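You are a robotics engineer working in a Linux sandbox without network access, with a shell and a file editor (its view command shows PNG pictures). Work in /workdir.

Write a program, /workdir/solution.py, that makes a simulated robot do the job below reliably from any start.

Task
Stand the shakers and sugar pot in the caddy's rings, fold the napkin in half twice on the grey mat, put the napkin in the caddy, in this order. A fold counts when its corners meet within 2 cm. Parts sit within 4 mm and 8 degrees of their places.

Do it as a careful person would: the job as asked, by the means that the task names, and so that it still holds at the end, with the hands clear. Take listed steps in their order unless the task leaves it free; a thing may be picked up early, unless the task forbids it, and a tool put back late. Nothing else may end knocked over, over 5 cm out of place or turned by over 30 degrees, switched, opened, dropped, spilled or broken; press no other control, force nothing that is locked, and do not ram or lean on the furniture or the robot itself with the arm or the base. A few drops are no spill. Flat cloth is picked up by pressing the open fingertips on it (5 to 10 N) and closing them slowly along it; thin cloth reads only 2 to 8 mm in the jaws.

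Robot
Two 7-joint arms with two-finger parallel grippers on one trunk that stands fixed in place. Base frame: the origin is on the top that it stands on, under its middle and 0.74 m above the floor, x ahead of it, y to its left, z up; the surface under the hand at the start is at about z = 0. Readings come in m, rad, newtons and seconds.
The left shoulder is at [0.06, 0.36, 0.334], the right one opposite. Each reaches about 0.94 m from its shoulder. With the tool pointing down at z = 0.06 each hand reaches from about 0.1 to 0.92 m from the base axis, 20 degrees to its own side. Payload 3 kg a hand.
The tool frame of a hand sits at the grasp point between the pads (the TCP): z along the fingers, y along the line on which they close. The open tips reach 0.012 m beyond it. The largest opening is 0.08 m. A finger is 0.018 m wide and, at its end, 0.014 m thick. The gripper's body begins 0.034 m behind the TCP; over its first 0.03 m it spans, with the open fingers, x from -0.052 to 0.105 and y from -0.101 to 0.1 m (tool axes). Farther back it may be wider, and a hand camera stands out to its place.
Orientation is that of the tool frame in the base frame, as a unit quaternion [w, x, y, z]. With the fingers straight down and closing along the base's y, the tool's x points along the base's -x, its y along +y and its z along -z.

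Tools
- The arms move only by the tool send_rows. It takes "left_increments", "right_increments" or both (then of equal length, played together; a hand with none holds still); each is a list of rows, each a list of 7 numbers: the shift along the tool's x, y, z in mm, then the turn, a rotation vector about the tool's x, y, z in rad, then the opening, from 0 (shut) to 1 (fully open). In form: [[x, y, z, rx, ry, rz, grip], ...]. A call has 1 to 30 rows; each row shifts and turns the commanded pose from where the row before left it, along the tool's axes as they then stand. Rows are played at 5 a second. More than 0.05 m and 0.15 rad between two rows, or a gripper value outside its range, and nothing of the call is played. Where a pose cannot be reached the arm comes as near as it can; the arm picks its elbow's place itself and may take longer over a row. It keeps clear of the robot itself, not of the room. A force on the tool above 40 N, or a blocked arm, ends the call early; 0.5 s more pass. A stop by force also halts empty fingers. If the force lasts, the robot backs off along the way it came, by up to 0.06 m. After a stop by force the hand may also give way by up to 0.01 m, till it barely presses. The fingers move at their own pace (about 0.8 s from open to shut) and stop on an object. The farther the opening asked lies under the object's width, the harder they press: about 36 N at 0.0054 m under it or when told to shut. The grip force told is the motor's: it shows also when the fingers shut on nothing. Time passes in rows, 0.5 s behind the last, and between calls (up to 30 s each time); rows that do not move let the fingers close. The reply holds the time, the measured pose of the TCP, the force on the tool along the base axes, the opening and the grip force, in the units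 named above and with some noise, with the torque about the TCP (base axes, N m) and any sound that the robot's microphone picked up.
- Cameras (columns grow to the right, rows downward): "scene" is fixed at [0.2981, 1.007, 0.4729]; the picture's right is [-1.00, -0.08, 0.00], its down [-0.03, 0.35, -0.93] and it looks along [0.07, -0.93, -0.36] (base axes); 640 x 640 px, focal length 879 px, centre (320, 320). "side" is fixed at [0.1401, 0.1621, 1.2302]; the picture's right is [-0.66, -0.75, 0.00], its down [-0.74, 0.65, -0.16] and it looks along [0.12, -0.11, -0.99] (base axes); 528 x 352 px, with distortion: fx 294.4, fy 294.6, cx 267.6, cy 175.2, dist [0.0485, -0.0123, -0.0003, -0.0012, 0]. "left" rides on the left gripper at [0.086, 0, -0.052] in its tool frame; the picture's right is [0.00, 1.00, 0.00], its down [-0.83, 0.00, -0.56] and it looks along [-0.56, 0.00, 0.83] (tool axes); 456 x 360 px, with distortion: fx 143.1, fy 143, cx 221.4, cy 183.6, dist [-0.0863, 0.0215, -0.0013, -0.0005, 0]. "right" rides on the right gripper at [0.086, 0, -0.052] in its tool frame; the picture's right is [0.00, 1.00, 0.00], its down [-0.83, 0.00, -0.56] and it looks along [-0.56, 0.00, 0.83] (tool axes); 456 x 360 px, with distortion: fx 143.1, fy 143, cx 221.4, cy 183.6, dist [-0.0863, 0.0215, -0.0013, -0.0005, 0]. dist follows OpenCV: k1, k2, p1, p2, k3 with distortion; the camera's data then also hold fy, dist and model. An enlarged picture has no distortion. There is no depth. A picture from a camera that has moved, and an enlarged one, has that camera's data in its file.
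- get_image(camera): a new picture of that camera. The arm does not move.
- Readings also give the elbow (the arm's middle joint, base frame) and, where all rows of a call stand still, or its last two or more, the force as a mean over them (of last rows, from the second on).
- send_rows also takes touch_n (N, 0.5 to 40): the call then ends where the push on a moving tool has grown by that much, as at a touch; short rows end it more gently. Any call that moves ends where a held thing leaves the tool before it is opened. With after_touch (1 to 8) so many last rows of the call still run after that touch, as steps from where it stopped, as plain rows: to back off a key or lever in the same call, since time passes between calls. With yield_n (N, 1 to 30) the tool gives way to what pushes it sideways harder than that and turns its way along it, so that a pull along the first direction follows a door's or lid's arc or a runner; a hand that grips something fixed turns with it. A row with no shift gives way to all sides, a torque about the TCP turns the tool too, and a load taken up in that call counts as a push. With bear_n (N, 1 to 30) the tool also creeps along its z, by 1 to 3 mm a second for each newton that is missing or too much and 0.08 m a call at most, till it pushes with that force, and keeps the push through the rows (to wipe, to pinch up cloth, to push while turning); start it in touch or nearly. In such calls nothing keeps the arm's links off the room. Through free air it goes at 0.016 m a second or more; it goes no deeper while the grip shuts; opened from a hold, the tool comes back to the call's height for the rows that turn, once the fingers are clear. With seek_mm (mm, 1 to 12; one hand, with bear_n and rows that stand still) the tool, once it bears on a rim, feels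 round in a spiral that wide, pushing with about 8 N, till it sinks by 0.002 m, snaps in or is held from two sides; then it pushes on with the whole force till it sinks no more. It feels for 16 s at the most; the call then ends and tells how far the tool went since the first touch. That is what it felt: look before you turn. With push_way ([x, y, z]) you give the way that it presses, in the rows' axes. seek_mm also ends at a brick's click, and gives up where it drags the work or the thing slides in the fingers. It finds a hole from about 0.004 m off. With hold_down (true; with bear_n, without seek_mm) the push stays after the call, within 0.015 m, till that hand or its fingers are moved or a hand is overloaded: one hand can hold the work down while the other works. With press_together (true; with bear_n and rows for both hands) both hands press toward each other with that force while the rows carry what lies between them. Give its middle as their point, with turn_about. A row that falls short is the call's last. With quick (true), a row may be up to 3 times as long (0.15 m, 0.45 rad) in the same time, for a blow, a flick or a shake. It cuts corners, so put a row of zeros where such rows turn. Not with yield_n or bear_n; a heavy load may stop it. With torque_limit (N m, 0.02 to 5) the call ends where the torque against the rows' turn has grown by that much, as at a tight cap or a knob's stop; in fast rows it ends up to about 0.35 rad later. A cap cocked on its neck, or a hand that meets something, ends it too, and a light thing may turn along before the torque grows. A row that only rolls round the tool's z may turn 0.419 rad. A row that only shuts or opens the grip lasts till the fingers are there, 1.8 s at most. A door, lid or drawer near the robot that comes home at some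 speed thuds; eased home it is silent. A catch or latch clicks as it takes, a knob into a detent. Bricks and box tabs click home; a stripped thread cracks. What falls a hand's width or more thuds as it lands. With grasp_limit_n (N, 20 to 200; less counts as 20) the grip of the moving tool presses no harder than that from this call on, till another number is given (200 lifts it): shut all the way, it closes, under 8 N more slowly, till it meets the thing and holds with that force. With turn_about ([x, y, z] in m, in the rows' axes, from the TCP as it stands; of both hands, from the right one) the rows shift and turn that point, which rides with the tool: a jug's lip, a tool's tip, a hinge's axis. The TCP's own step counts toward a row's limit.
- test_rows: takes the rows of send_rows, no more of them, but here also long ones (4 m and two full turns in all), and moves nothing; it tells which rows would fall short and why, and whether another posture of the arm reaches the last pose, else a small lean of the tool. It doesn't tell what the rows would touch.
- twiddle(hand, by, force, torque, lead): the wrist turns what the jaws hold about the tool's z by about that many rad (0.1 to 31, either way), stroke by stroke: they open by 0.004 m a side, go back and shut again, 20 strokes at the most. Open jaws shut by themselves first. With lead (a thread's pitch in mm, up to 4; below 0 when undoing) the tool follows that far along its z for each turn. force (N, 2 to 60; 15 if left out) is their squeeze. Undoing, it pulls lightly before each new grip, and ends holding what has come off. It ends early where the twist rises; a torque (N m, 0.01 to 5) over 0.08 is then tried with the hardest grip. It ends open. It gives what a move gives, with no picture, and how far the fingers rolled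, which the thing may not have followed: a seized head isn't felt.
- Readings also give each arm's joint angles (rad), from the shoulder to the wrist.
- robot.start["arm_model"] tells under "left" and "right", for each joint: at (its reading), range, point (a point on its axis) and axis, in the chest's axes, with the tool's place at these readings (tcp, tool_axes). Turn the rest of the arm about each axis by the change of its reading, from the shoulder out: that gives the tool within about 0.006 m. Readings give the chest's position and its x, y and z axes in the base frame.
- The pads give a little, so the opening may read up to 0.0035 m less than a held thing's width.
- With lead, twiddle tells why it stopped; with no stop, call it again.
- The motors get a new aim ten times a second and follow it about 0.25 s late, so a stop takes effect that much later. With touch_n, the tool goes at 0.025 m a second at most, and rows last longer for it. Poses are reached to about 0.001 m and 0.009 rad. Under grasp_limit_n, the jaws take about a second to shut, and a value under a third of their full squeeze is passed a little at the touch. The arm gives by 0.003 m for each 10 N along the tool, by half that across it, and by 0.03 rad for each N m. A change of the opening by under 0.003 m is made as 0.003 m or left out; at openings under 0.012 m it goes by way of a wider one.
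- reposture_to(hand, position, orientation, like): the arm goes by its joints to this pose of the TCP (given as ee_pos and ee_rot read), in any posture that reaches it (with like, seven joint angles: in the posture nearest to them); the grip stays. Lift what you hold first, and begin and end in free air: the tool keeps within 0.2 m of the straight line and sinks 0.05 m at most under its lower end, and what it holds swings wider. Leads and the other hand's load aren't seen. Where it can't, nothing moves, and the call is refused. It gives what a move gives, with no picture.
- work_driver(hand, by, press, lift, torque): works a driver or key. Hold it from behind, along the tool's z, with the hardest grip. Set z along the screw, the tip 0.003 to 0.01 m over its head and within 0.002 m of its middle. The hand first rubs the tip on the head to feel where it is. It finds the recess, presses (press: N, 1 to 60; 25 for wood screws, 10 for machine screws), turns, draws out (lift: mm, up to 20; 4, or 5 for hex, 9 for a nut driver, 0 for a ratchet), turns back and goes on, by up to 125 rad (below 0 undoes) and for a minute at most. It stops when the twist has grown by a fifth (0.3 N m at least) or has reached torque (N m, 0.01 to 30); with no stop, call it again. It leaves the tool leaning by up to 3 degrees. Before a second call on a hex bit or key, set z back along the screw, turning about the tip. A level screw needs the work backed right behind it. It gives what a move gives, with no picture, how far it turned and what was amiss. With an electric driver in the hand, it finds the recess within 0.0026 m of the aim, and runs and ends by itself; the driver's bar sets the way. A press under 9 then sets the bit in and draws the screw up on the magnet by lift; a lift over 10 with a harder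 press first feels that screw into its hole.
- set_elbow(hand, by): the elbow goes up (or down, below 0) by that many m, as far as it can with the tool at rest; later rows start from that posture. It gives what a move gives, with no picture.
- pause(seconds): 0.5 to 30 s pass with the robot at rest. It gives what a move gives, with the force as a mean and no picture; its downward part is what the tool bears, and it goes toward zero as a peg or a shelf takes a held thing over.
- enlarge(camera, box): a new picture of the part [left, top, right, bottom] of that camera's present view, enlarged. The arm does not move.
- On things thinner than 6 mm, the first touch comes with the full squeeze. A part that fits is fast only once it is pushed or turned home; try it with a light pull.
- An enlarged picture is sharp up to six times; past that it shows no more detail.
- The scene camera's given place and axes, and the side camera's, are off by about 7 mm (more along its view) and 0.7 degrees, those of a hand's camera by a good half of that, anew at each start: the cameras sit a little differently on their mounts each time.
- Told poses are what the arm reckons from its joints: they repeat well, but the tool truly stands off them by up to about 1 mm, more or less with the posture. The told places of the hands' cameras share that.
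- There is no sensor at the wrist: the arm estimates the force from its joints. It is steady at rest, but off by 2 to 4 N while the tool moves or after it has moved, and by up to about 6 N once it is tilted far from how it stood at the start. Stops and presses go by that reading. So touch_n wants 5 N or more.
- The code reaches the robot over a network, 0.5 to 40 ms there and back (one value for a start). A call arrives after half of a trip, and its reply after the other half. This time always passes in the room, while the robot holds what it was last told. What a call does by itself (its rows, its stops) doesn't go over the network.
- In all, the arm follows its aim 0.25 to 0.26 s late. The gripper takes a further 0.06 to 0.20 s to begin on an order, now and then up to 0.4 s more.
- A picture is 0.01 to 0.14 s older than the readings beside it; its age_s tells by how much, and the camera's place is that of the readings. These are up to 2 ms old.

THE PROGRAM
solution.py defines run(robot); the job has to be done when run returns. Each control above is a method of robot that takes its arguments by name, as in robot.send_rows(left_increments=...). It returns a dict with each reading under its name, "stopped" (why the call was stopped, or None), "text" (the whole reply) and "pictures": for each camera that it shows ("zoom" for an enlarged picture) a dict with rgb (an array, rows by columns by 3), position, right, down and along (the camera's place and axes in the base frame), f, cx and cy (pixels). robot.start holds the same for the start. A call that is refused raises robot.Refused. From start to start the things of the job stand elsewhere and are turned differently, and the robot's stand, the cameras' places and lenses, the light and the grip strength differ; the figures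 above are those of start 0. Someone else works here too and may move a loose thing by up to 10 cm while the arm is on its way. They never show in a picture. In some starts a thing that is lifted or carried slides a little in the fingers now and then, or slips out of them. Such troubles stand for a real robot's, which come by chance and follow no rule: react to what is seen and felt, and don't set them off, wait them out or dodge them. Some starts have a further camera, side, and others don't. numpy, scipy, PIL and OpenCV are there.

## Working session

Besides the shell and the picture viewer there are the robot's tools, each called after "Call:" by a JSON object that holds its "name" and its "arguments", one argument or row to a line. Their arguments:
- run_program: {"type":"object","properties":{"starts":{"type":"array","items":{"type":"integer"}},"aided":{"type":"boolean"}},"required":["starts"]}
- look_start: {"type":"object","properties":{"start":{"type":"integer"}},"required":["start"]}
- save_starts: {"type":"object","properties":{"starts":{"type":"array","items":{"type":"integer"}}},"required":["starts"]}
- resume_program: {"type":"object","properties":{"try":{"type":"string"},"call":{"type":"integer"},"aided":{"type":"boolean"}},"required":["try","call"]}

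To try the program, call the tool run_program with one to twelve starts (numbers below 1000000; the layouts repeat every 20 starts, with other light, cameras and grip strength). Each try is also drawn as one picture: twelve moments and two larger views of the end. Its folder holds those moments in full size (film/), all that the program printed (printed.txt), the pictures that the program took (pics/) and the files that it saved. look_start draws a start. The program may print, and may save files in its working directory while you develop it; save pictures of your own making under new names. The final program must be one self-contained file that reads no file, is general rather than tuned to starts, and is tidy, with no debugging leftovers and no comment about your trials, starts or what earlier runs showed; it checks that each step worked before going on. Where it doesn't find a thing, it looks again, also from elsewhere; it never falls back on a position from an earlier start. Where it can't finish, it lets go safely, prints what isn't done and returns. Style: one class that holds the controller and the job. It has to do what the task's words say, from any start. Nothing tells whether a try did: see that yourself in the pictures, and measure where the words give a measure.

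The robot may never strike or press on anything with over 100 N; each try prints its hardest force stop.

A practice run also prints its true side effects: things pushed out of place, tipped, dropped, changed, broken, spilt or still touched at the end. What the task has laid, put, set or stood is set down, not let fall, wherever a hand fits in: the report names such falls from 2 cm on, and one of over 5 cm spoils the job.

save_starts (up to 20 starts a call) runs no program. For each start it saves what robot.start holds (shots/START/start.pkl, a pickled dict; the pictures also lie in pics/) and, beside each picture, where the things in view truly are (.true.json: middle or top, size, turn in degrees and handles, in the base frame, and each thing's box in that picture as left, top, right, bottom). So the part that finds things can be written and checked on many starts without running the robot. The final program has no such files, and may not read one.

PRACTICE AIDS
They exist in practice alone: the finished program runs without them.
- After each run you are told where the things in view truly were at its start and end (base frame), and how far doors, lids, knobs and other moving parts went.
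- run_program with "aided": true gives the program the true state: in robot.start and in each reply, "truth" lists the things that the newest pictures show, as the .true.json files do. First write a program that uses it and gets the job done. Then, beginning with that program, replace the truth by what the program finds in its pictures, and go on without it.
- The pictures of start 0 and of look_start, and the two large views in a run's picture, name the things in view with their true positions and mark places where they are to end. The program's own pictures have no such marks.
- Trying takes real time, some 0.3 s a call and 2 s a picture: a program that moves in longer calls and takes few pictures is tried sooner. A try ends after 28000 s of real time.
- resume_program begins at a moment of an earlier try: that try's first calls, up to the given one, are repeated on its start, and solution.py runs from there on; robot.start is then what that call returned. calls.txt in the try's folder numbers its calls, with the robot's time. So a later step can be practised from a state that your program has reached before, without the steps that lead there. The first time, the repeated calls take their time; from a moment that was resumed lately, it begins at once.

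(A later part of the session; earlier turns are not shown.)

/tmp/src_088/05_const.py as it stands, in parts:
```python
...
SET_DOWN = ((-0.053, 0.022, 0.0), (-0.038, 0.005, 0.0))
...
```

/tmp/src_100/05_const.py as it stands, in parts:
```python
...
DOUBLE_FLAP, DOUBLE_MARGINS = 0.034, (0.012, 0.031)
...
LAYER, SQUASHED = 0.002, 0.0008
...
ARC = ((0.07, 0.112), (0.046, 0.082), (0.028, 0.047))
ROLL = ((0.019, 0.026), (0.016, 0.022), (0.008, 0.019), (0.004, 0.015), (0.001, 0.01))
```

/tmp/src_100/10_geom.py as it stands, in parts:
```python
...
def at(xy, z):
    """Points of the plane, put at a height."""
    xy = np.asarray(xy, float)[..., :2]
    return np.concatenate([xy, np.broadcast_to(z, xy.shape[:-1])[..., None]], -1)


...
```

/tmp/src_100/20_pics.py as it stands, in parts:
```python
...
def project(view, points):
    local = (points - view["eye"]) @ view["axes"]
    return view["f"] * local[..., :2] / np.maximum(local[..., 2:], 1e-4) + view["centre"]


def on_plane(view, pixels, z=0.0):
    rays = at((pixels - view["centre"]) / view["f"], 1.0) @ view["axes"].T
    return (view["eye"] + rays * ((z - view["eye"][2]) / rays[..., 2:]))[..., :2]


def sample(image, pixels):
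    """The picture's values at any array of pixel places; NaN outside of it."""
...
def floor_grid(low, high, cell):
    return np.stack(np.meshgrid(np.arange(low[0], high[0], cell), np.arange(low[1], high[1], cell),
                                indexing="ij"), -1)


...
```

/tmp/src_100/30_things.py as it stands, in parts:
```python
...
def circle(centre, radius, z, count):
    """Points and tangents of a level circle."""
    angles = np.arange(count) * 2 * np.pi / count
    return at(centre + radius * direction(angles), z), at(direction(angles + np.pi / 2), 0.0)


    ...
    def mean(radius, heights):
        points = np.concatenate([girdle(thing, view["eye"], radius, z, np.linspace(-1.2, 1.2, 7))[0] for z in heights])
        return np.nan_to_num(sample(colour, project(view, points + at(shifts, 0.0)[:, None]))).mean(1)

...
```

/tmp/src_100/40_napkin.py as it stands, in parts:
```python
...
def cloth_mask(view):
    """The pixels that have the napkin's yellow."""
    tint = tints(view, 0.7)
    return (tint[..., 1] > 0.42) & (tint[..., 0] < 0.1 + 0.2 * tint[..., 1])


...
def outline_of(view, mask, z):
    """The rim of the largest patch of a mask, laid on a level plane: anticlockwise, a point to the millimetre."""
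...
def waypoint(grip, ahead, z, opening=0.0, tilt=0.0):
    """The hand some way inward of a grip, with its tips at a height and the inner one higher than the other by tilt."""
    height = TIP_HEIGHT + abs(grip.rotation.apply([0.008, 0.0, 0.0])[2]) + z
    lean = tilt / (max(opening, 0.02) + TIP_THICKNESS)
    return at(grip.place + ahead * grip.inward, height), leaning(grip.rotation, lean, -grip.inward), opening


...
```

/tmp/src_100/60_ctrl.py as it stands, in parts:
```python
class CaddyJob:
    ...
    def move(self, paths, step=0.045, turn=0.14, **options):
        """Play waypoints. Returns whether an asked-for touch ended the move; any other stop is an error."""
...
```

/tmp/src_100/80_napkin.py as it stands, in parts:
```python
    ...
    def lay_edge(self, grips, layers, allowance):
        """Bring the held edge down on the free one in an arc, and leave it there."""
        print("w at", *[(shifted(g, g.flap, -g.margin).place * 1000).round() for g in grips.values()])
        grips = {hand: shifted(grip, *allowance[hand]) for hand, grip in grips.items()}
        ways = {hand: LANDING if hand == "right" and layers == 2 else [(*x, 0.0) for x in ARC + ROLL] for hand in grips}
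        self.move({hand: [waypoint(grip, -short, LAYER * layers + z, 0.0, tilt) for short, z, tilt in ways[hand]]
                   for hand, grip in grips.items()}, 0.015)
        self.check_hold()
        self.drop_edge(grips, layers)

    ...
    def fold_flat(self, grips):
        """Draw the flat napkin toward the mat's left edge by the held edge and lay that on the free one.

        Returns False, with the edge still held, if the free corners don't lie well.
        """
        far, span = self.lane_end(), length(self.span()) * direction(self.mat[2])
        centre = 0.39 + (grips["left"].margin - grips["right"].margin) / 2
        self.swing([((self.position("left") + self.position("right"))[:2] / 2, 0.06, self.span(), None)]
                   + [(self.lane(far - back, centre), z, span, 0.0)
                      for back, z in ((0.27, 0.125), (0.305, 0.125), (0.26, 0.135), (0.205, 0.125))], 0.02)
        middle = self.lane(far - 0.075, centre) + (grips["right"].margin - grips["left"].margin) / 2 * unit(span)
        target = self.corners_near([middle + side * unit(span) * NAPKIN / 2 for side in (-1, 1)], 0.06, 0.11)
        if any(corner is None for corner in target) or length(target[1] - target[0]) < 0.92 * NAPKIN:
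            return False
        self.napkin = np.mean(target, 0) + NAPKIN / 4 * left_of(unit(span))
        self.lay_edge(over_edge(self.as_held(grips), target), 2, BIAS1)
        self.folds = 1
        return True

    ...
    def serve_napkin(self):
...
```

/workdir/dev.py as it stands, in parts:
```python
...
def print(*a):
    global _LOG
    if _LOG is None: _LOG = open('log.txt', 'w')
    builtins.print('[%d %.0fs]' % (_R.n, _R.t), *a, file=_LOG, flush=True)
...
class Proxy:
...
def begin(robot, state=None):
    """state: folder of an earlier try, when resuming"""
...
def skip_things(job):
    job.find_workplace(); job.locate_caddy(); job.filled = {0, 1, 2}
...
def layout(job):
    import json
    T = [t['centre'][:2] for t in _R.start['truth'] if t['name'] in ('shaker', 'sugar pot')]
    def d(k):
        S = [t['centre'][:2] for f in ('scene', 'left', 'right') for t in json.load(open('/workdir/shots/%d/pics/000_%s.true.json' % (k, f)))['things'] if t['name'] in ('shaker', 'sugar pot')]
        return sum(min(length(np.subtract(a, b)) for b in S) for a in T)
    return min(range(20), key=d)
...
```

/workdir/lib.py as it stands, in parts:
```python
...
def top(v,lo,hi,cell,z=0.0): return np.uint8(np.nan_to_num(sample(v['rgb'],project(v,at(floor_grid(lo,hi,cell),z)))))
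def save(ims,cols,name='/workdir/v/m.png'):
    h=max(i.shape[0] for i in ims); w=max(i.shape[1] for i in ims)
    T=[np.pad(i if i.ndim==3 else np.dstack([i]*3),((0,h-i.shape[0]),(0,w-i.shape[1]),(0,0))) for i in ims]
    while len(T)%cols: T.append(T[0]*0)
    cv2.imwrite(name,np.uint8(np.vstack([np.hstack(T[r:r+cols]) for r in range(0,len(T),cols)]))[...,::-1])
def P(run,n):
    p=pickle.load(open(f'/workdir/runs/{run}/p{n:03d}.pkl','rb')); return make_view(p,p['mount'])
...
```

Call:
{"name": "run_program", "arguments": {
  "starts": [0,2,3,4,5,6,7,8,9,10,11,12],
  "aided": true
}}

```text
start 0: the program ran to its end; ended at 152 s after 77 calls; force stops 0; side effects: none; picture: runs/102_start0/film.png
truly, at the start (base frame, m): shaker middle [0.137, 0.21, 0.037], turned 102.0 degrees; shaker middle [0.464, 0.287, 0.037], turned 108.0 degrees; sugar pot middle [0.249, 0.316, 0.037], turned 91.0 degrees; napkin middle [0.276, 0.108, 0.014], its own corners [[0.219, 0.187, 0.001], [0.19, 0.031, 0.001], [0.351, 0.022, 0.001], [0.353, 0.205, 0.001]], 30% lying open; grey mat top [0.4, -0.285, 0.0], turned 90.0 degrees; caddy top [0.575, 0.125, 0.005], turned 90.0 degrees; caddy middle [0.544, 0.125, 0.013], turned 90.0 degrees
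truly, at the end (base frame, m): shaker middle [0.137, 0.21, 0.037], turned 102.0 degrees; shaker middle [0.464, 0.287, 0.037], turned 108.0 degrees; sugar pot middle [0.249, 0.316, 0.037], turned 91.0 degrees; napkin middle [0.405, -0.206, 0.003], its own corners [[0.236, -0.282, 0.009], [0.231, -0.281, 0.008], [0.557, -0.287, 0.001], [0.57, -0.264, 0.014]], 52% lying open; grey mat top [0.4, -0.285, 0.0], turned 90.0 degrees; caddy top [0.575, 0.125, 0.005], turned 90.0 degrees

start 2: the program ran to its end; ended at 153 s after 77 calls; force stops 0; side effects: none; picture: runs/102_start2/film.png
truly, at the start (base frame, m): shaker middle [0.093, 0.122, 0.037], turned 121.0 degrees; shaker middle [0.362, 0.236, 0.037], turned 91.0 degrees; sugar pot middle [0.284, 0.255, 0.037], turned 125.0 degrees; napkin middle [0.276, 0.108, 0.014], its own corners [[0.219, 0.187, 0.001], [0.19, 0.031, 0.001], [0.351, 0.022, 0.001], [0.353, 0.205, 0.001]], 30% lying open; grey mat top [0.4, -0.285, 0.0], turned 90.0 degrees; caddy top [0.575, 0.125, 0.005], turned 90.0 degrees; caddy middle [0.544, 0.125, 0.013], turned 90.0 degrees
truly, at the end (base frame, m): shaker middle [0.093, 0.122, 0.037], turned 121.0 degrees; shaker middle [0.362, 0.236, 0.037], turned 91.0 degrees; sugar pot middle [0.284, 0.255, 0.037], turned 125.0 degrees; napkin middle [0.409, -0.202, 0.004], its own corners [[0.243, -0.282, 0.009], [0.235, -0.279, 0.007], [0.558, -0.218, 0.003], [0.576, -0.27, 0.01]], 46% lying open; grey mat top [0.4, -0.285, 0.0], turned 90.0 degrees; caddy top [0.575, 0.125, 0.005], turned 90.0 degrees

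start 3: the program ran to its end; ended at 162 s after 81 calls; force stops 0; side effects: none; picture: runs/102_start3/film.png
truly, at the start (base frame, m): shaker middle [0.132, 0.166, 0.037], turned 78.0 degrees; shaker middle [0.346, 0.255, 0.037], turned 122.0 degrees; sugar pot middle [0.369, 0.358, 0.037], turned 122.0 degrees; napkin middle [0.276, 0.108, 0.014], its own corners [[0.219, 0.187, 0.001], [0.19, 0.031, 0.001], [0.351, 0.022, 0.001], [0.353, 0.205, 0.001]], 30% lying open; grey mat top [0.4, -0.285, 0.0], turned 90.0 degrees; caddy top [0.575, 0.125, 0.005], turned 90.0 degrees; caddy middle [0.544, 0.125, 0.013], turned 90.0 degrees
truly, at the end (base frame, m): shaker middle [0.132, 0.166, 0.037], turned 78.0 degrees; shaker middle [0.346, 0.255, 0.037], turned 122.0 degrees; sugar pot middle [0.369, 0.358, 0.037], turned 122.0 degrees; napkin middle [0.41, -0.204, 0.004], its own corners [[0.246, -0.282, 0.01], [0.234, -0.278, 0.007], [0.562, -0.25, 0.005], [0.577, -0.269, 0.002]], 47% lying open; grey mat top [0.4, -0.285, 0.0], turned 90.0 degrees; caddy top [0.575, 0.125, 0.005], turned 90.0 degrees

start 4: the program ran to its end; ended at 160 s after 78 calls; force stops 0; side effects: none; picture: runs/102_start4/film.png
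truly, at the start (base frame, m): shaker middle [0.144, 0.21, 0.037], turned 123.0 degrees; shaker middle [0.272, 0.238, 0.037], turned 83.0 degrees; sugar pot middle [0.324, 0.335, 0.037], turned 128.0 degrees; napkin middle [0.276, 0.108, 0.014], its own corners [[0.219, 0.187, 0.001], [0.19, 0.031, 0.001], [0.351, 0.022, 0.001], [0.353, 0.205, 0.001]], 30% lying open; grey mat top [0.4, -0.285, 0.0], turned 90.0 degrees; caddy top [0.575, 0.125, 0.005], turned 90.0 degrees; caddy middle [0.544, 0.125, 0.013], turned 90.0 degrees
truly, at the end (base frame, m): shaker middle [0.144, 0.21, 0.037], turned 123.0 degrees; shaker middle [0.272, 0.238, 0.037], turned 83.0 degrees; sugar pot middle [0.324, 0.335, 0.037], turned 128.0 degrees; napkin middle [0.399, -0.204, 0.003], its own corners [[0.235, -0.285, 0.007], [0.226, -0.283, 0.006], [0.556, -0.278, 0.011], [0.567, -0.264, 0.003]], 52% lying open; grey mat top [0.4, -0.285, 0.0], turned 90.0 degrees; caddy top [0.575, 0.125, 0.005], turned 90.0 degrees

start 5: the program ran to its end; ended at 152 s after 78 calls; force stops 0; side effects: none; picture: runs/102_start5/film.png
truly, at the start (base frame, m): shaker middle [0.239, 0.242, 0.037], turned 112.0 degrees; shaker middle [0.349, 0.246, 0.037], turned 105.0 degrees; sugar pot middle [0.331, 0.344, 0.037], turned 70.0 degrees; napkin middle [0.276, 0.108, 0.014], its own corners [[0.219, 0.187, 0.001], [0.19, 0.031, 0.001], [0.351, 0.022, 0.001], [0.353, 0.205, 0.001]], 30% lying open; grey mat top [0.4, -0.285, 0.0], turned 90.0 degrees; caddy top [0.575, 0.125, 0.005], turned 90.0 degrees; caddy middle [0.544, 0.125, 0.013], turned 90.0 degrees
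truly, at the end (base frame, m): shaker middle [0.239, 0.242, 0.037], turned 112.0 degrees; shaker middle [0.349, 0.246, 0.037], turned 105.0 degrees; sugar pot middle [0.331, 0.344, 0.037], turned 70.0 degrees; napkin middle [0.408, -0.216, 0.004], its own corners [[0.236, -0.281, 0.008], [0.228, -0.279, 0.007], [0.559, -0.271, 0.005], [0.569, -0.294, 0.005]], 46% lying open; grey mat top [0.4, -0.285, 0.0], turned 90.0 degrees; caddy top [0.575, 0.125, 0.005], turned 90.0 degrees

start 6: the program ran to its end; ended at 159 s after 80 calls; force stops 0; side effects: none; picture: runs/102_start6/film.png
truly, at the start (base frame, m): shaker middle [0.125, 0.162, 0.037], turned 93.0 degrees; shaker middle [0.314, 0.233, 0.037], turned 103.0 degrees; sugar pot middle [0.402, 0.348, 0.037], turned 111.0 degrees; napkin middle [0.276, 0.108, 0.014], its own corners [[0.219, 0.187, 0.001], [0.19, 0.031, 0.001], [0.351, 0.022, 0.001], [0.353, 0.205, 0.001]], 30% lying open; grey mat top [0.4, -0.285, 0.0], turned 90.0 degrees; caddy top [0.575, 0.125, 0.005], turned 90.0 degrees; caddy middle [0.544, 0.125, 0.013], turned 90.0 degrees
truly, at the end (base frame, m): shaker middle [0.125, 0.162, 0.037], turned 93.0 degrees; shaker middle [0.314, 0.233, 0.037], turned 103.0 degrees; sugar pot middle [0.402, 0.348, 0.037], turned 111.0 degrees; napkin middle [0.409, -0.204, 0.003], its own corners [[0.246, -0.285, 0.007], [0.235, -0.281, 0.009], [0.565, -0.278, 0.013], [0.578, -0.264, 0.007]], 51% lying open; grey mat top [0.4, -0.285, 0.0], turned 90.0 degrees; caddy top [0.575, 0.125, 0.005], turned 90.0 degrees

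start 7: the program ran to its end; ended at 263 s after 128 calls; force stops 0; side effects: none; picture: runs/102_start7/film.png
truly, at the start (base frame, m): shaker middle [0.125, 0.198, 0.037], turned 65.0 degrees; shaker middle [0.417, 0.291, 0.037], turned 123.0 degrees; sugar pot middle [0.284, 0.267, 0.037], turned 100.0 degrees; napkin middle [0.276, 0.108, 0.014], its own corners [[0.219, 0.187, 0.001], [0.19, 0.031, 0.001], [0.351, 0.022, 0.001], [0.353, 0.205, 0.001]], 30% lying open; grey mat top [0.4, -0.285, 0.0], turned 90.0 degrees; caddy top [0.575, 0.125, 0.005], turned 90.0 degrees; caddy middle [0.544, 0.125, 0.013], turned 90.0 degrees
truly, at the end (base frame, m): shaker middle [0.125, 0.198, 0.037], turned 65.0 degrees; shaker middle [0.417, 0.291, 0.037], turned 123.0 degrees; sugar pot middle [0.284, 0.267, 0.037], turned 100.0 degrees; napkin middle [0.388, -0.201, 0.004], its own corners [[0.546, -0.279, 0.002], [0.219, -0.281, 0.011], [0.234, -0.277, 0.001], [0.565, -0.254, 0.002]], 47% lying open; grey mat top [0.4, -0.285, 0.0], turned 90.0 degrees; caddy top [0.575, 0.125, 0.005], turned 90.0 degrees; pink t-shirt middle [0.287, -0.716, 0.033], its own corners (two of the hem, then the upper outer ends) [[0.271, -0.763, 0.001], [0.274, -0.698, 0.001], [0.27, -0.63, 0.001], [0.326, -0.78, 0.001]], the middle of its top edge [0.284, -0.672, 0.04], 18% lying open; folded purple t-shirt middle [0.541, -0.694, 0.052], turned -90.0 degrees; folded purple t-shirt middle [0.547, -0.7, 0.031], turned -89.0 degrees; folded purple t-shirt middle [0.55, -0.695, 0.01], turned -91.0 degrees; caddy middle [0.544, 0.125, 0.013], turned 90.0 degrees
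EXC RuntimeError: the napkin isn't folded and in the caddy

start 8: the program ran to its end; ended at 159 s after 78 calls; force stops 0; side effects: none; picture: runs/102_start8/film.png
truly, at the start (base frame, m): shaker middle [0.129, 0.158, 0.037], turned 82.0 degrees; shaker middle [0.294, 0.255, 0.037], turned 126.0 degrees; sugar pot middle [0.411, 0.356, 0.037], turned 107.0 degrees; napkin middle [0.276, 0.108, 0.014], its own corners [[0.219, 0.187, 0.001], [0.19, 0.031, 0.001], [0.351, 0.022, 0.001], [0.353, 0.205, 0.001]], 30% lying open; grey mat top [0.4, -0.285, 0.0], turned 90.0 degrees; caddy top [0.575, 0.125, 0.005], turned 90.0 degrees; caddy middle [0.544, 0.125, 0.013], turned 90.0 degrees
truly, at the end (base frame, m): shaker middle [0.129, 0.158, 0.037], turned 82.0 degrees; shaker middle [0.294, 0.255, 0.037], turned 126.0 degrees; sugar pot middle [0.411, 0.356, 0.037], turned 107.0 degrees; napkin middle [0.406, -0.207, 0.003], its own corners [[0.24, -0.281, 0.008], [0.23, -0.279, 0.007], [0.557, -0.305, 0.001], [0.575, -0.272, 0.003]], 53% lying open; grey mat top [0.4, -0.285, 0.0], turned 90.0 degrees; caddy top [0.575, 0.125, 0.005], turned 90.0 degrees

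start 9: the program ran to its end; ended at 166 s after 81 calls; force stops 0; side effects: none; picture: runs/102_start9/film.png
truly, at the start (base frame, m): shaker middle [0.17, 0.244, 0.037], turned 77.0 degrees; shaker middle [0.234, 0.257, 0.037], turned 87.0 degrees; sugar pot middle [0.266, 0.326, 0.037], turned 115.0 degrees; napkin middle [0.276, 0.108, 0.014], its own corners [[0.219, 0.187, 0.001], [0.19, 0.031, 0.001], [0.351, 0.022, 0.001], [0.353, 0.205, 0.001]], 30% lying open; grey mat top [0.4, -0.285, 0.0], turned 90.0 degrees; caddy top [0.575, 0.125, 0.005], turned 90.0 degrees; caddy middle [0.544, 0.125, 0.013], turned 90.0 degrees
truly, at the end (base frame, m): shaker middle [0.17, 0.244, 0.037], turned 77.0 degrees; shaker middle [0.234, 0.257, 0.037], turned 87.0 degrees; sugar pot middle [0.266, 0.326, 0.037], turned 115.0 degrees; napkin middle [0.412, -0.199, 0.004], its own corners [[0.248, -0.284, 0.008], [0.241, -0.282, 0.008], [0.571, -0.256, 0.01], [0.578, -0.26, 0.011]], 49% lying open; grey mat top [0.4, -0.285, 0.0], turned 90.0 degrees; caddy top [0.575, 0.125, 0.005], turned 90.0 degrees

start 10: the program ran to its end; ended at 155 s after 78 calls; force stops 0; side effects: none; picture: runs/102_start10/film.png
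truly, at the start (base frame, m): shaker middle [0.123, 0.161, 0.037], turned 78.0 degrees; shaker middle [0.363, 0.246, 0.037], turned 99.0 degrees; sugar pot middle [0.377, 0.341, 0.037], turned 104.0 degrees; napkin middle [0.276, 0.108, 0.014], its own corners [[0.219, 0.187, 0.001], [0.19, 0.031, 0.001], [0.351, 0.022, 0.001], [0.353, 0.205, 0.001]], 30% lying open; grey mat top [0.4, -0.285, 0.0], turned 90.0 degrees; caddy top [0.575, 0.125, 0.005], turned 90.0 degrees; caddy middle [0.544, 0.125, 0.013], turned 90.0 degrees
truly, at the end (base frame, m): shaker middle [0.123, 0.161, 0.037], turned 78.0 degrees; shaker middle [0.363, 0.246, 0.037], turned 99.0 degrees; sugar pot middle [0.377, 0.341, 0.037], turned 104.0 degrees; napkin middle [0.404, -0.206, 0.003], its own corners [[0.237, -0.282, 0.007], [0.228, -0.28, 0.006], [0.558, -0.29, 0.012], [0.573, -0.268, 0.008]], 52% lying open; grey mat top [0.4, -0.285, 0.0], turned 90.0 degrees; caddy top [0.575, 0.125, 0.005], turned 90.0 degrees

start 11: the program ran to its end; ended at 158 s after 78 calls; force stops 0; side effects: none; picture: runs/102_start11/film.png
truly, at the start (base frame, m): shaker middle [0.244, 0.311, 0.037], turned 69.0 degrees; shaker middle [0.311, 0.247, 0.037], turned 105.0 degrees; sugar pot middle [0.321, 0.332, 0.037], turned 118.0 degrees; napkin middle [0.276, 0.108, 0.014], its own corners [[0.219, 0.187, 0.001], [0.19, 0.031, 0.001], [0.351, 0.022, 0.001], [0.353, 0.205, 0.001]], 30% lying open; grey mat top [0.4, -0.285, 0.0], turned 90.0 degrees; caddy top [0.575, 0.125, 0.005], turned 90.0 degrees; caddy middle [0.544, 0.125, 0.013], turned 90.0 degrees
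truly, at the end (base frame, m): shaker middle [0.244, 0.311, 0.037], turned 69.0 degrees; shaker middle [0.311, 0.247, 0.037], turned 105.0 degrees; sugar pot middle [0.321, 0.332, 0.037], turned 118.0 degrees; napkin middle [0.408, -0.205, 0.003], its own corners [[0.24, -0.282, 0.01], [0.233, -0.279, 0.007], [0.563, -0.28, 0.015], [0.575, -0.273, 0.008]], 51% lying open; grey mat top [0.4, -0.285, 0.0], turned 90.0 degrees; caddy top [0.575, 0.125, 0.005], turned 90.0 degrees

start 12: the program ran to its end; ended at 166 s after 81 calls; force stops 0; side effects: none; picture: runs/102_start12/film.png
truly, at the start (base frame, m): shaker middle [0.131, 0.253, 0.037], turned 100.0 degrees; shaker middle [0.294, 0.264, 0.037], turned 99.0 degrees; sugar pot middle [0.385, 0.342, 0.037], turned 108.0 degrees; napkin middle [0.276, 0.108, 0.014], its own corners [[0.219, 0.187, 0.001], [0.19, 0.031, 0.001], [0.351, 0.022, 0.001], [0.353, 0.205, 0.001]], 30% lying open; grey mat top [0.4, -0.285, 0.0], turned 90.0 degrees; caddy top [0.575, 0.125, 0.005], turned 90.0 degrees; caddy middle [0.544, 0.125, 0.013], turned 90.0 degrees
truly, at the end (base frame, m): shaker middle [0.131, 0.253, 0.037], turned 100.0 degrees; shaker middle [0.294, 0.264, 0.037], turned 99.0 degrees; sugar pot middle [0.385, 0.342, 0.037], turned 108.0 degrees; napkin middle [0.411, -0.206, 0.003], its own corners [[0.246, -0.284, 0.008], [0.236, -0.281, 0.006], [0.56, -0.3, 0.011], [0.581, -0.265, 0.006]], 53% lying open; grey mat top [0.4, -0.285, 0.0], turned 90.0 degrees; caddy top [0.575, 0.125, 0.005], turned 90.0 degrees
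```

```bash
cd /workdir; python3 st.py 102; python3 s3.py 102
```

```text
0 4 12: n4 F1(-5 1 -1)(-13 -23 -13)
2 4 21: n4 F1(-8 3 -2)(-18 52 -7)
3 4 305: n4 F1(-12 4 -3)(-15 19 3)
4 4 12: n4 F1(-9 2 -1)(-11 -14 8)
5 4 21: n4 F1(-8 2 -1)(-10 23 0)
6 4 305: n4 F1(-11 4 2)(-13 -14 6)
7 4 12: n7
8 4 21: n4 F1(-10 2 -1)(-18 -33 -2)
9 4 305: n4 F1(-7 2 0)(-7 4 -1)
10 4 12: n4 F1(-9 2 -1)(-15 -22 4)
11 4 21: n4 F1(-7 3 -3)(-12 -7 7)
12 4 305: n4 F1(-10 3 -2)(-21 -35 5)
102  0 |1 aim(1 0) w2.2 (-6 1 14)(-6 4 8) |2 aim(0 1) w2.2 (-19 45 18)(-16 18 2)(-13 -12 1)(-12 -12 1)
102  2 |1 aim(2 -2) w1.9 (-7 4 14)(-6 4 7) |2 aim(2 0) w2.4 (-11 52 5)(-16 55 3)(-17 56 3)(-17 56 3)
102  3 |1 aim(-2 0) w2.4 (-12 9 18)(-13 7 7) |2 aim(0 -2) w1.9 (-18 55 6)(-12 45 2)(-9 22 7)(-7 20 5)
102  4 |1 aim(0 1) w2.0 (-6 20 28)(-7 3 6) |2 aim(1 1) w2.0 (-11 46 5)(-8 41 8)(-9 0 11)(-9 -1 11)
102  5 |1 aim(-1 2) w2.2 (-10 12 21)(-12 7 7) |2 aim(0 2) w2.2 (-12 46 5)(-13 37 3)(-12 6 5)(-12 6 5)
102  6 |1 aim(-1 -1) w2.2 (-8 13 25)(-8 4 9) |2 aim(-1 2) w2.2 (-28 59 7)(-12 30 16)(-13 1 17)(-13 -3 13)
102  8 |1 aim(-2 2) w2.1 (-11 9 20)(-11 5 7) |2 aim(3 1) w2.4 (-9 48 6)(-11 56 3)(-13 -30 1)(-13 -30 1)
102  9 |1 aim(0 2) w2.1 (-6 16 25)(-3 4 8) |2 aim(3 -2) w2.1 (-12 53 6)(-8 43 15)(-6 21 13)(-6 19 10)
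102 10 |1 aim(0 2) w2.3 (-9 14 23)(-11 5 6) |2 aim(2 2) w2.3 (-10 46 6)(-8 42 8)(-11 -16 12)(-11 -16 12)
102 11 |1 aim(0 0) w2.4 (-8 14 24)(-9 5 7) |2 aim(1 0) w2.1 (-13 44 5)(-10 43 11)(-12 -7 15)(-12 -7 15)
102 12 |1 aim(0 2) w2.2 (-8 17 25)(-9 6 6) |2 aim(1 2) w2.4 (-15 51 9)(-12 34 15)(-17 -22 10)(-18 -25 11)
```

```bash
cd /workdir; cat lib.py | head -60; cat sv.py; python3 rv.py 4 390 seen1 '102_start0' '102_start2' '102_start3' '102_start4' '102_start5' '102_start6' '102_start8' '102_start9' '102_start10' '102_start11' '102_start12' '101_start4'
```

```text
import glob,pickle,time,sys,json
for f in sorted(glob.glob('/workdir/src/[0-4]*.py')): exec(compile(open(f).read(),f,'exec'))
np.set_printoptions(precision=2,suppress=True,linewidth=200)
M18=pickle.load(open('/workdir/mounts018.pkl','rb'))
def V18(s,n):
    d=f'runs/018_start{s}'; p=pickle.load(open(f'/workdir/{d}/{n}.pkl','rb')); return make_view(p,M18[d][p['hand']])
def top(v,lo,hi,cell,z=0.0): return np.uint8(np.nan_to_num(sample(v['rgb'],project(v,at(floor_grid(lo,hi,cell),z)))))
def save(ims,cols,name='/workdir/v/m.png'):
    h=max(i.shape[0] for i in ims); w=max(i.shape[1] for i in ims)
    T=[np.pad(i if i.ndim==3 else np.dstack([i]*3),((0,h-i.shape[0]),(0,w-i.shape[1]),(0,0))) for i in ims]
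    while len(T)%cols: T.append(T[0]*0)
    cv2.imwrite(name,np.uint8(np.vstack([np.hstack(T[r:r+cols]) for r in range(0,len(T),cols)]))[...,::-1])
def P(run,n):
    p=pickle.load(open(f'/workdir/runs/{run}/p{n:03d}.pkl','rb')); return make_view(p,p['mount'])
def pics(run,tag=''):
    import re
    return [int(re.match(r'\[(\d+)',l).group(1)) for l in open(f'/workdir/runs/{run}/log.txt') if '   pic ' in l and tag in l]
def show_nap(v,lo,hi,cell=0.0012,z=0.002,hide=True,label=''):
    m=cloth_mask(v)
    if hide and v['picture'].get('caddy') is not None: m=hide_caddy(v,m,v['picture']['caddy'])
    o=outline_of(v,m,z); im=top(v,lo,hi,cell,z).copy()
    px=lambda p:(int(round((p[1]-lo[1])/cell)),int(round((p[0]-lo[0])/cell)))
    if o is not None:
        for p in o[::4]: cv2.circle(im,px(p),0,(255,0,0),-1)
        for c in corners_of(o):
            cv2.line(im,px(c.point),px(c.point+0.02*c.inward),(0,0,255),1); cv2.putText(im,'%d'%(100*c.merit),px(c.point-0.012*c.inward+[0.005,-0.01]),0,.4,(0,255,255))
        label+=' %.2f'%(area_of(o)/NAPKIN**2)
    for t in v['picture'].get('truth') or []:
        if t['name']=='napkin':
            for k in t['own_corners']: cv2.circle(im,px(k),2,(255,0,255),-1)
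    cv2.putText(im,label,(3,12),0,.45,(255,255,255)); return im
from lib import *
import re
# sv.py cols size first runs...: every 'K seen' picture from the first-th on, a row per run
cols,size,first=map(int,sys.argv[1:4]); ims=[]
for run in sorted(sum([glob.glob('/workdir/runs/'+a) for a in sys.argv[4:]],[]),key=lambda d:(d[:17],int(d.split('start')[1]))):
    run=run.split('/')[-1]; L=open(f'/workdir/runs/{run}/log.txt').read().split('\n'); row=[]
    for i in [i for i,l in enumerate(L) if 'K seen' in l][first:first+cols]:
        n=[int(re.match(r'\[(\d+)',l).group(1)) for l in L[:i] if '   pic ' in l][-1]
        v=P(run,n); im=np.uint8(v['rgb']).copy(); ys,xs=np.nonzero(largest_blob(cloth_mask(v)))
        for t in v['picture'].get('truth') or []:
            if t['name']=='napkin':
                for j,p in enumerate(project(v,np.array(t['own_corners']))): cv2.circle(im,tuple(np.int32(np.clip(p,-999,9999))),max(2,im.shape[0]//150),[(255,0,255),(255,0,0),(0,0,255),(0,160,0)][j],-1)
        im=im[max(0,ys.min()-12):ys.max()+12,max(0,xs.min()-12):xs.max()+12]
        s=size/max(im.shape[:2]); im=cv2.resize(im,None,fx=s,fy=s,interpolation=cv2.INTER_AREA)
        cv2.putText(im,run[9:]+':%d'%n,(3,12),0,.45,(255,255,255)); row.append(im)
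    ims+=row+[np.zeros((9,9,3),np.uint8)]*((cols-len(row))%(cols//2 if len(sys.argv)>99 else cols))
save(ims,cols*(2 if cols<7 else 1))
```

View /workdir/v/m.png

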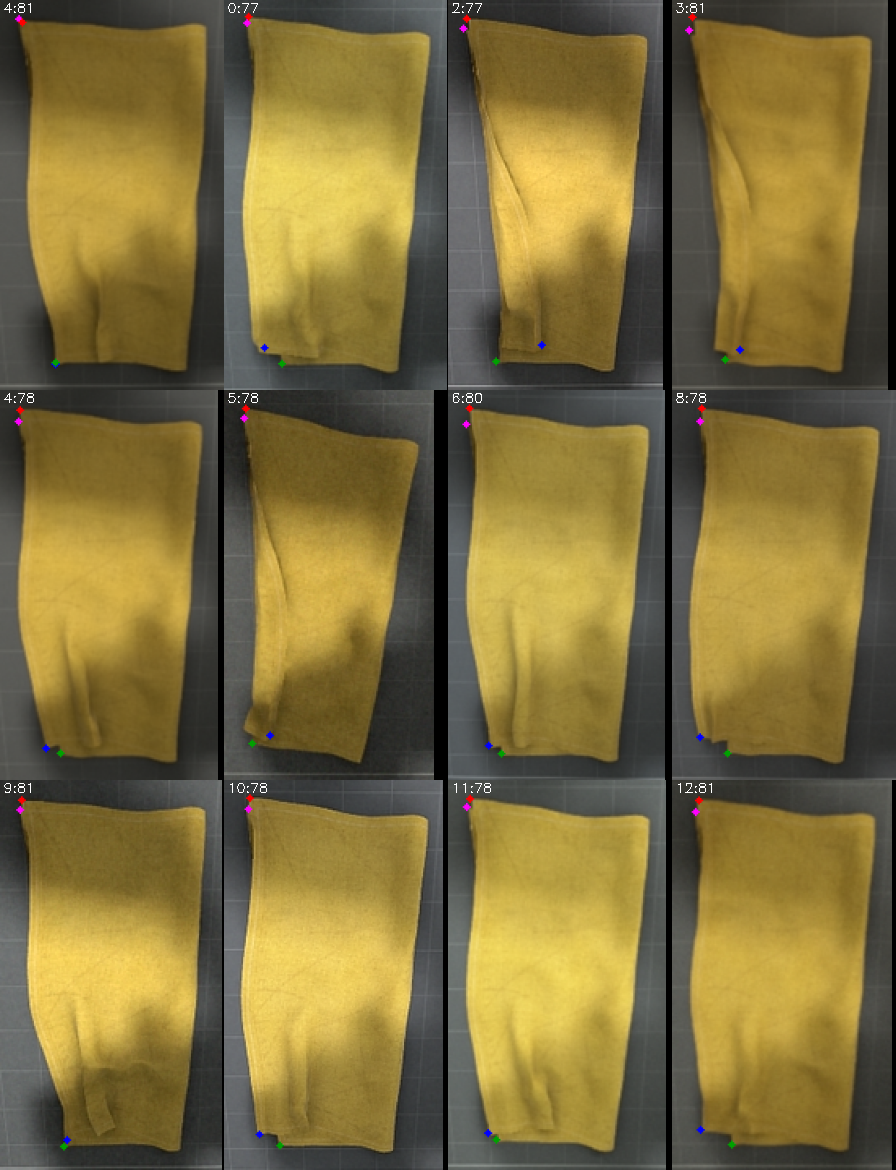

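```bash
cd /workdir; cat > ov.py <<'E'
from lib import *
import re
# ov.py cols cell tag[:k[:back]],.. runs : top-down views with contrast, grid every 50 mm
cols,cell=int(sys.argv[1]),float(sys.argv[2]); ims=[]
for run in sorted(sum([glob.glob('/workdir/runs/'+a) for a in sys.argv[4:]],[]),key=lambda d:(d[:17],int(d.split('start')[1]))):
    run=run.split('/')[-1]; L=open(f'/workdir/runs/{run}/log.txt').read().split('\n')
    for spec in sys.argv[3].split(','):
        tag,k,back=(spec.split(':')+['-1','1'][len(spec.split(':'))-1:])
        idx=[i for i,l in enumerate(L) if 'K '+tag in l]
        if not idx: continue
        n=[int(re.match(r'\[(\d+)',l).group(1)) for l in L[:idx[int(k)]] if '   pic ' in l][-int(back)]
        v=P(run,n); m=cloth_mask(v); o=outline_of(v,m,0.004); lo,hi=o.min(0)-0.012,o.max(0)+0.012
        im=np.float32(top(v,lo,hi,cell,0.004)); g=np.log(im.mean(2)+5); M=np.float32(sample(np.float32(m),project(v,at(floor_grid(lo,hi,cell),0.004)))>.5)
        bl=cv2.GaussianBlur(g*M,(0,0),.012/cell)/(cv2.GaussianBlur(M,(0,0),.012/cell)+1e-6); im=np.uint8(np.clip(140+600*(g-bl),0,255)*M); im=np.dstack([im]*3)
        px=lambda p:(int(round((p[1]-lo[1])/cell)),int(round((p[0]-lo[0])/cell)))
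        for t in v['picture'].get('truth') or []:
            if t['name']=='napkin':
                for j,p in enumerate(on_plane(v,project(v,np.array(t['own_corners'])),0.004)): cv2.circle(im,px(p),3,[(255,0,255),(255,0,0),(0,0,255),(0,200,0)][j],-1)
        for y in np.arange(-.6,.3,.05):
            for x in np.arange(.1,.7,.05): cv2.circle(im,px((x,y)),1,(0,255,255),-1)
        cv2.putText(im,run[9:]+':%d'%n,(3,12),0,.45,(255,255,0)); ims.append(im)
save(ims,cols)
E
python3 ov.py 4 .0011 seen0,seen1 102_start0 102_start4 102_start8 102_start9 102_start12 101_start4
```

```text
(no output)
```

View /workdir/v/m.png

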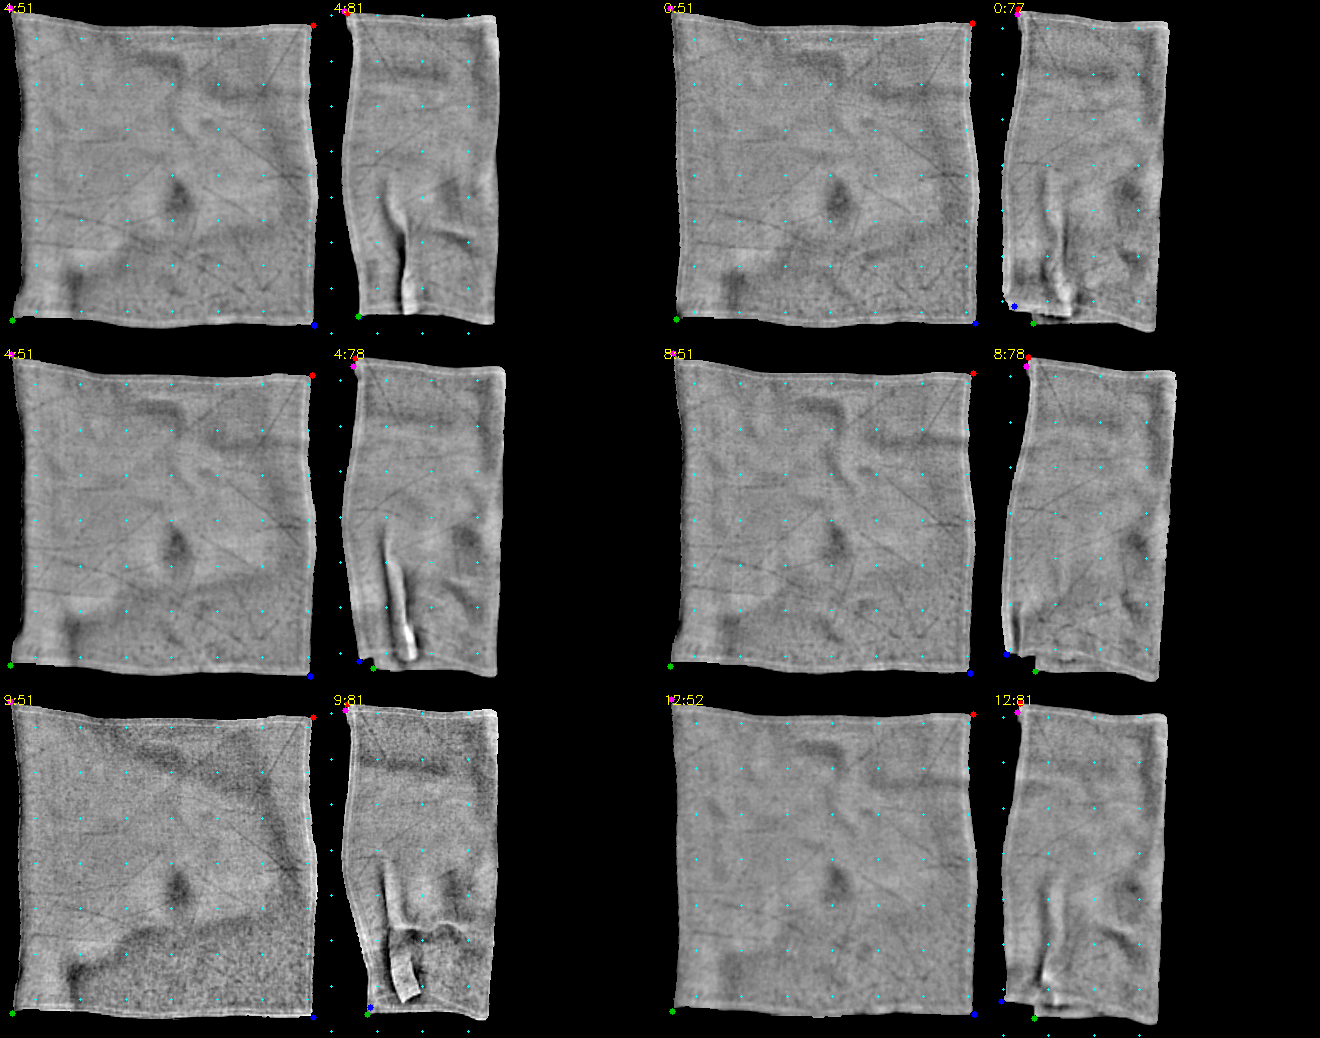

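```bash
cd /workdir; ls runs/098_start0 | head -30 | tr '\n' ' '; grep -h VAR runs/098_*/log.txt | sort | uniq -c | cut -c1-300; grep -n "ARC" /tmp/src_090/05_const.py /tmp/src_093/05_const.py; ls /tmp/src_* -d; python3 - <<'E'
import glob
for f in glob.glob('/workdir/runs/098_start0/*.py'): print(open(f).read()[-1500:])
E
```

```text
calls.txt film film.png log.txt p003.pkl p005.pkl p007.pkl p009.pkl p013.pkl p015.pkl p018.pkl p019.pkl p021.pkl p034.pkl p041.pkl p058.pkl p061.pkl p062.pkl p067.pkl p068.pkl p071.pkl p087.pkl p089.pkl p090.pkl p095.pkl p110.pkl p112.pkl p113.pkl p131.pkl pics       2 [0 0s] VAR 0 0.0045
      2 [0 0s] VAR 0 0.011
      2 [0 0s] VAR 1 0.0045
      2 [0 0s] VAR 1 0.011
      2 [0 0s] VAR 2 0.0045
      2 [0 0s] VAR 2 0.011
/tmp/src_090/05_const.py:38:ARC = ((0.07, 0.112), (0.044, 0.082), (0.02, 0.047), (0.006, 0.022), (0.001, 0.012))
/tmp/src_093/05_const.py:38:ARC = ((0.07, 0.112), (0.044, 0.082), (0.02, 0.047), (0.006, 0.022), (0.001, 0.012))
/tmp/src_069
/tmp/src_088
/tmp/src_090
/tmp/src_091
/tmp/src_093
/tmp/src_096
/tmp/src_100
, 'left', 'right') for t in json.load(open('/workdir/shots/%d/pics/000_%s.true.json' % (k, f)))['things'] if t['name'] in ('shaker', 'sugar pot')]
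        return sum(min(length(np.subtract(a, b)) for b in S) for a in T)
    return min(range(20), key=d)
def both(job, tag, grips):
    for hand in grips: job.look(hand, job.position(hand)[:2], 0.06, 0.02)
    trueK(job, tag, False); print('tcp', [job.position(h).tolist() for h in HANDS])
PICS = True; LAST = 3
@guarded
def run(robot):
    global FOLD_MARGINS, DOUBLE_FLAP, DOUBLE_MARGINS, TRANSFER, BIAS1, BIAS2, PIN, SET_DOWN, LANDING, SPEED
    job = begin(robot); k = [0, 2, 3, 4, 5, 6, 7, 8, 9, 10, 11, 12].index(layout(job))
    BIAS1 = {"left": (.009, -.007), "right": (-.004, -.005)}; BIAS2 = {"left": (.014, .001), "right": (.011, -.001)}
    FOLD_MARGINS = (.04, .04); PIN = .0015; DOUBLE_FLAP = .036; DOUBLE_MARGINS = (.012, .04)
    LANDING = [[(*x, t) for x, t in zip(ARC + ROLL, (0, -.008, -.015, -.017, -.017, -.016, -.014, -.008))],
               [(.07, .112, 0), (.052, .075, -.01), (.04, .04, -.017), (.03, .022, -.016), (.02, .016, -.015), (.01, .012, -.014), (.004, .01, -.012), (.001, .008, -.008)],
               [(.07, .112, 0), (.052, .075, 0), (.045, .04, 0), (.038, .018, 0), (.025, .013, 0), (.012, .012, 0), (.005, .011, 0), (.001, .008, 0)]][k % 3]
    SPEED = (.0045, .011)[k % 2]
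    TRANSFER = (.018, .022, .005, .08); SET_DOWN = (.01, .015, .002); print("VAR", k % 3, SPEED)
    skip_things(job); job.serve_napkin()
```

```bash
cd /workdir; python3 - <<'E'
s=open('src/80_napkin.py').read()
s=s.replace('''ways = {hand: LANDING if hand == "right" and layers == 2 else [(*x, 0.0) for x in ARC + ROLL] for hand in grips}
        self.move({hand: [waypoint(grip, -short, LAYER * layers + z, 0.0, tilt) for short, z, tilt in ways[hand]]
                   for hand, grip in grips.items()}, 0.015)''','''ways = {hand: LANDING[hand] if layers == 2 else ARC + ROLL for hand in grips}
        self.move({hand: [waypoint(grip, -short, LAYER * layers + z) for short, z in ways[hand]]
                   for hand, grip in grips.items()}, 0.015)''')
s=s.replace("for back, z in ((0.27, 0.125), (0.305, 0.125), (0.26, 0.135), (0.205, 0.125))]","for back, z in ((0.27, 0.125), (0.305, 0.125), (0.26, 0.125), (0.235, 0.12))]")
open('src/80_napkin.py','w').write(s)
E
cat > e.py <<'E'
PICS = False; LAST = 1
@guarded
def run(robot):
    global FOLD_MARGINS, DOUBLE_FLAP, DOUBLE_MARGINS, TRANSFER, BIAS1, BIAS2, PIN, SET_DOWN, LANDING, SPEED, SLIDE, DRAG_MARGIN
    job = begin(robot); k = [0, 2, 3, 4, 5, 6, 7, 8, 9, 10, 11, 12].index(layout(job))
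    BIAS1 = {"left": (.008, -.013), "right": (0.0, 0.010)}; BIAS2 = {"left": (.013, .001), "right": (.010, -.001)}
    FOLD_MARGINS = (.04, .04); PIN = .0015; DOUBLE_FLAP = .036; DOUBLE_MARGINS = (.012, .032)
    MID = ((.115, .10), (.085, .07), (.058, .043), (.036, .026), (.026, .022), (.016, .019), (.007, .015), (.001, .01))
    LOW = ((.125, .075), (.10, .045), (.07, .032), (.04, .024), (.026, .021), (.016, .018), (.007, .015), (.001, .01))
    LANDING = [{"left": ARC + ROLL, "right": MID}, {"left": MID, "right": MID}, {"left": MID, "right": LOW}][k % 3]
    SPEED = .0045; SLIDE, DRAG_MARGIN = 1, .025
    TRANSFER = (.018, .022, .005, .08); SET_DOWN = (.01, .015, .002); print("VAR", k % 3)
    skip_things(job); job.serve_napkin()
E
sh mk.sh
```

```text
(no output)
```

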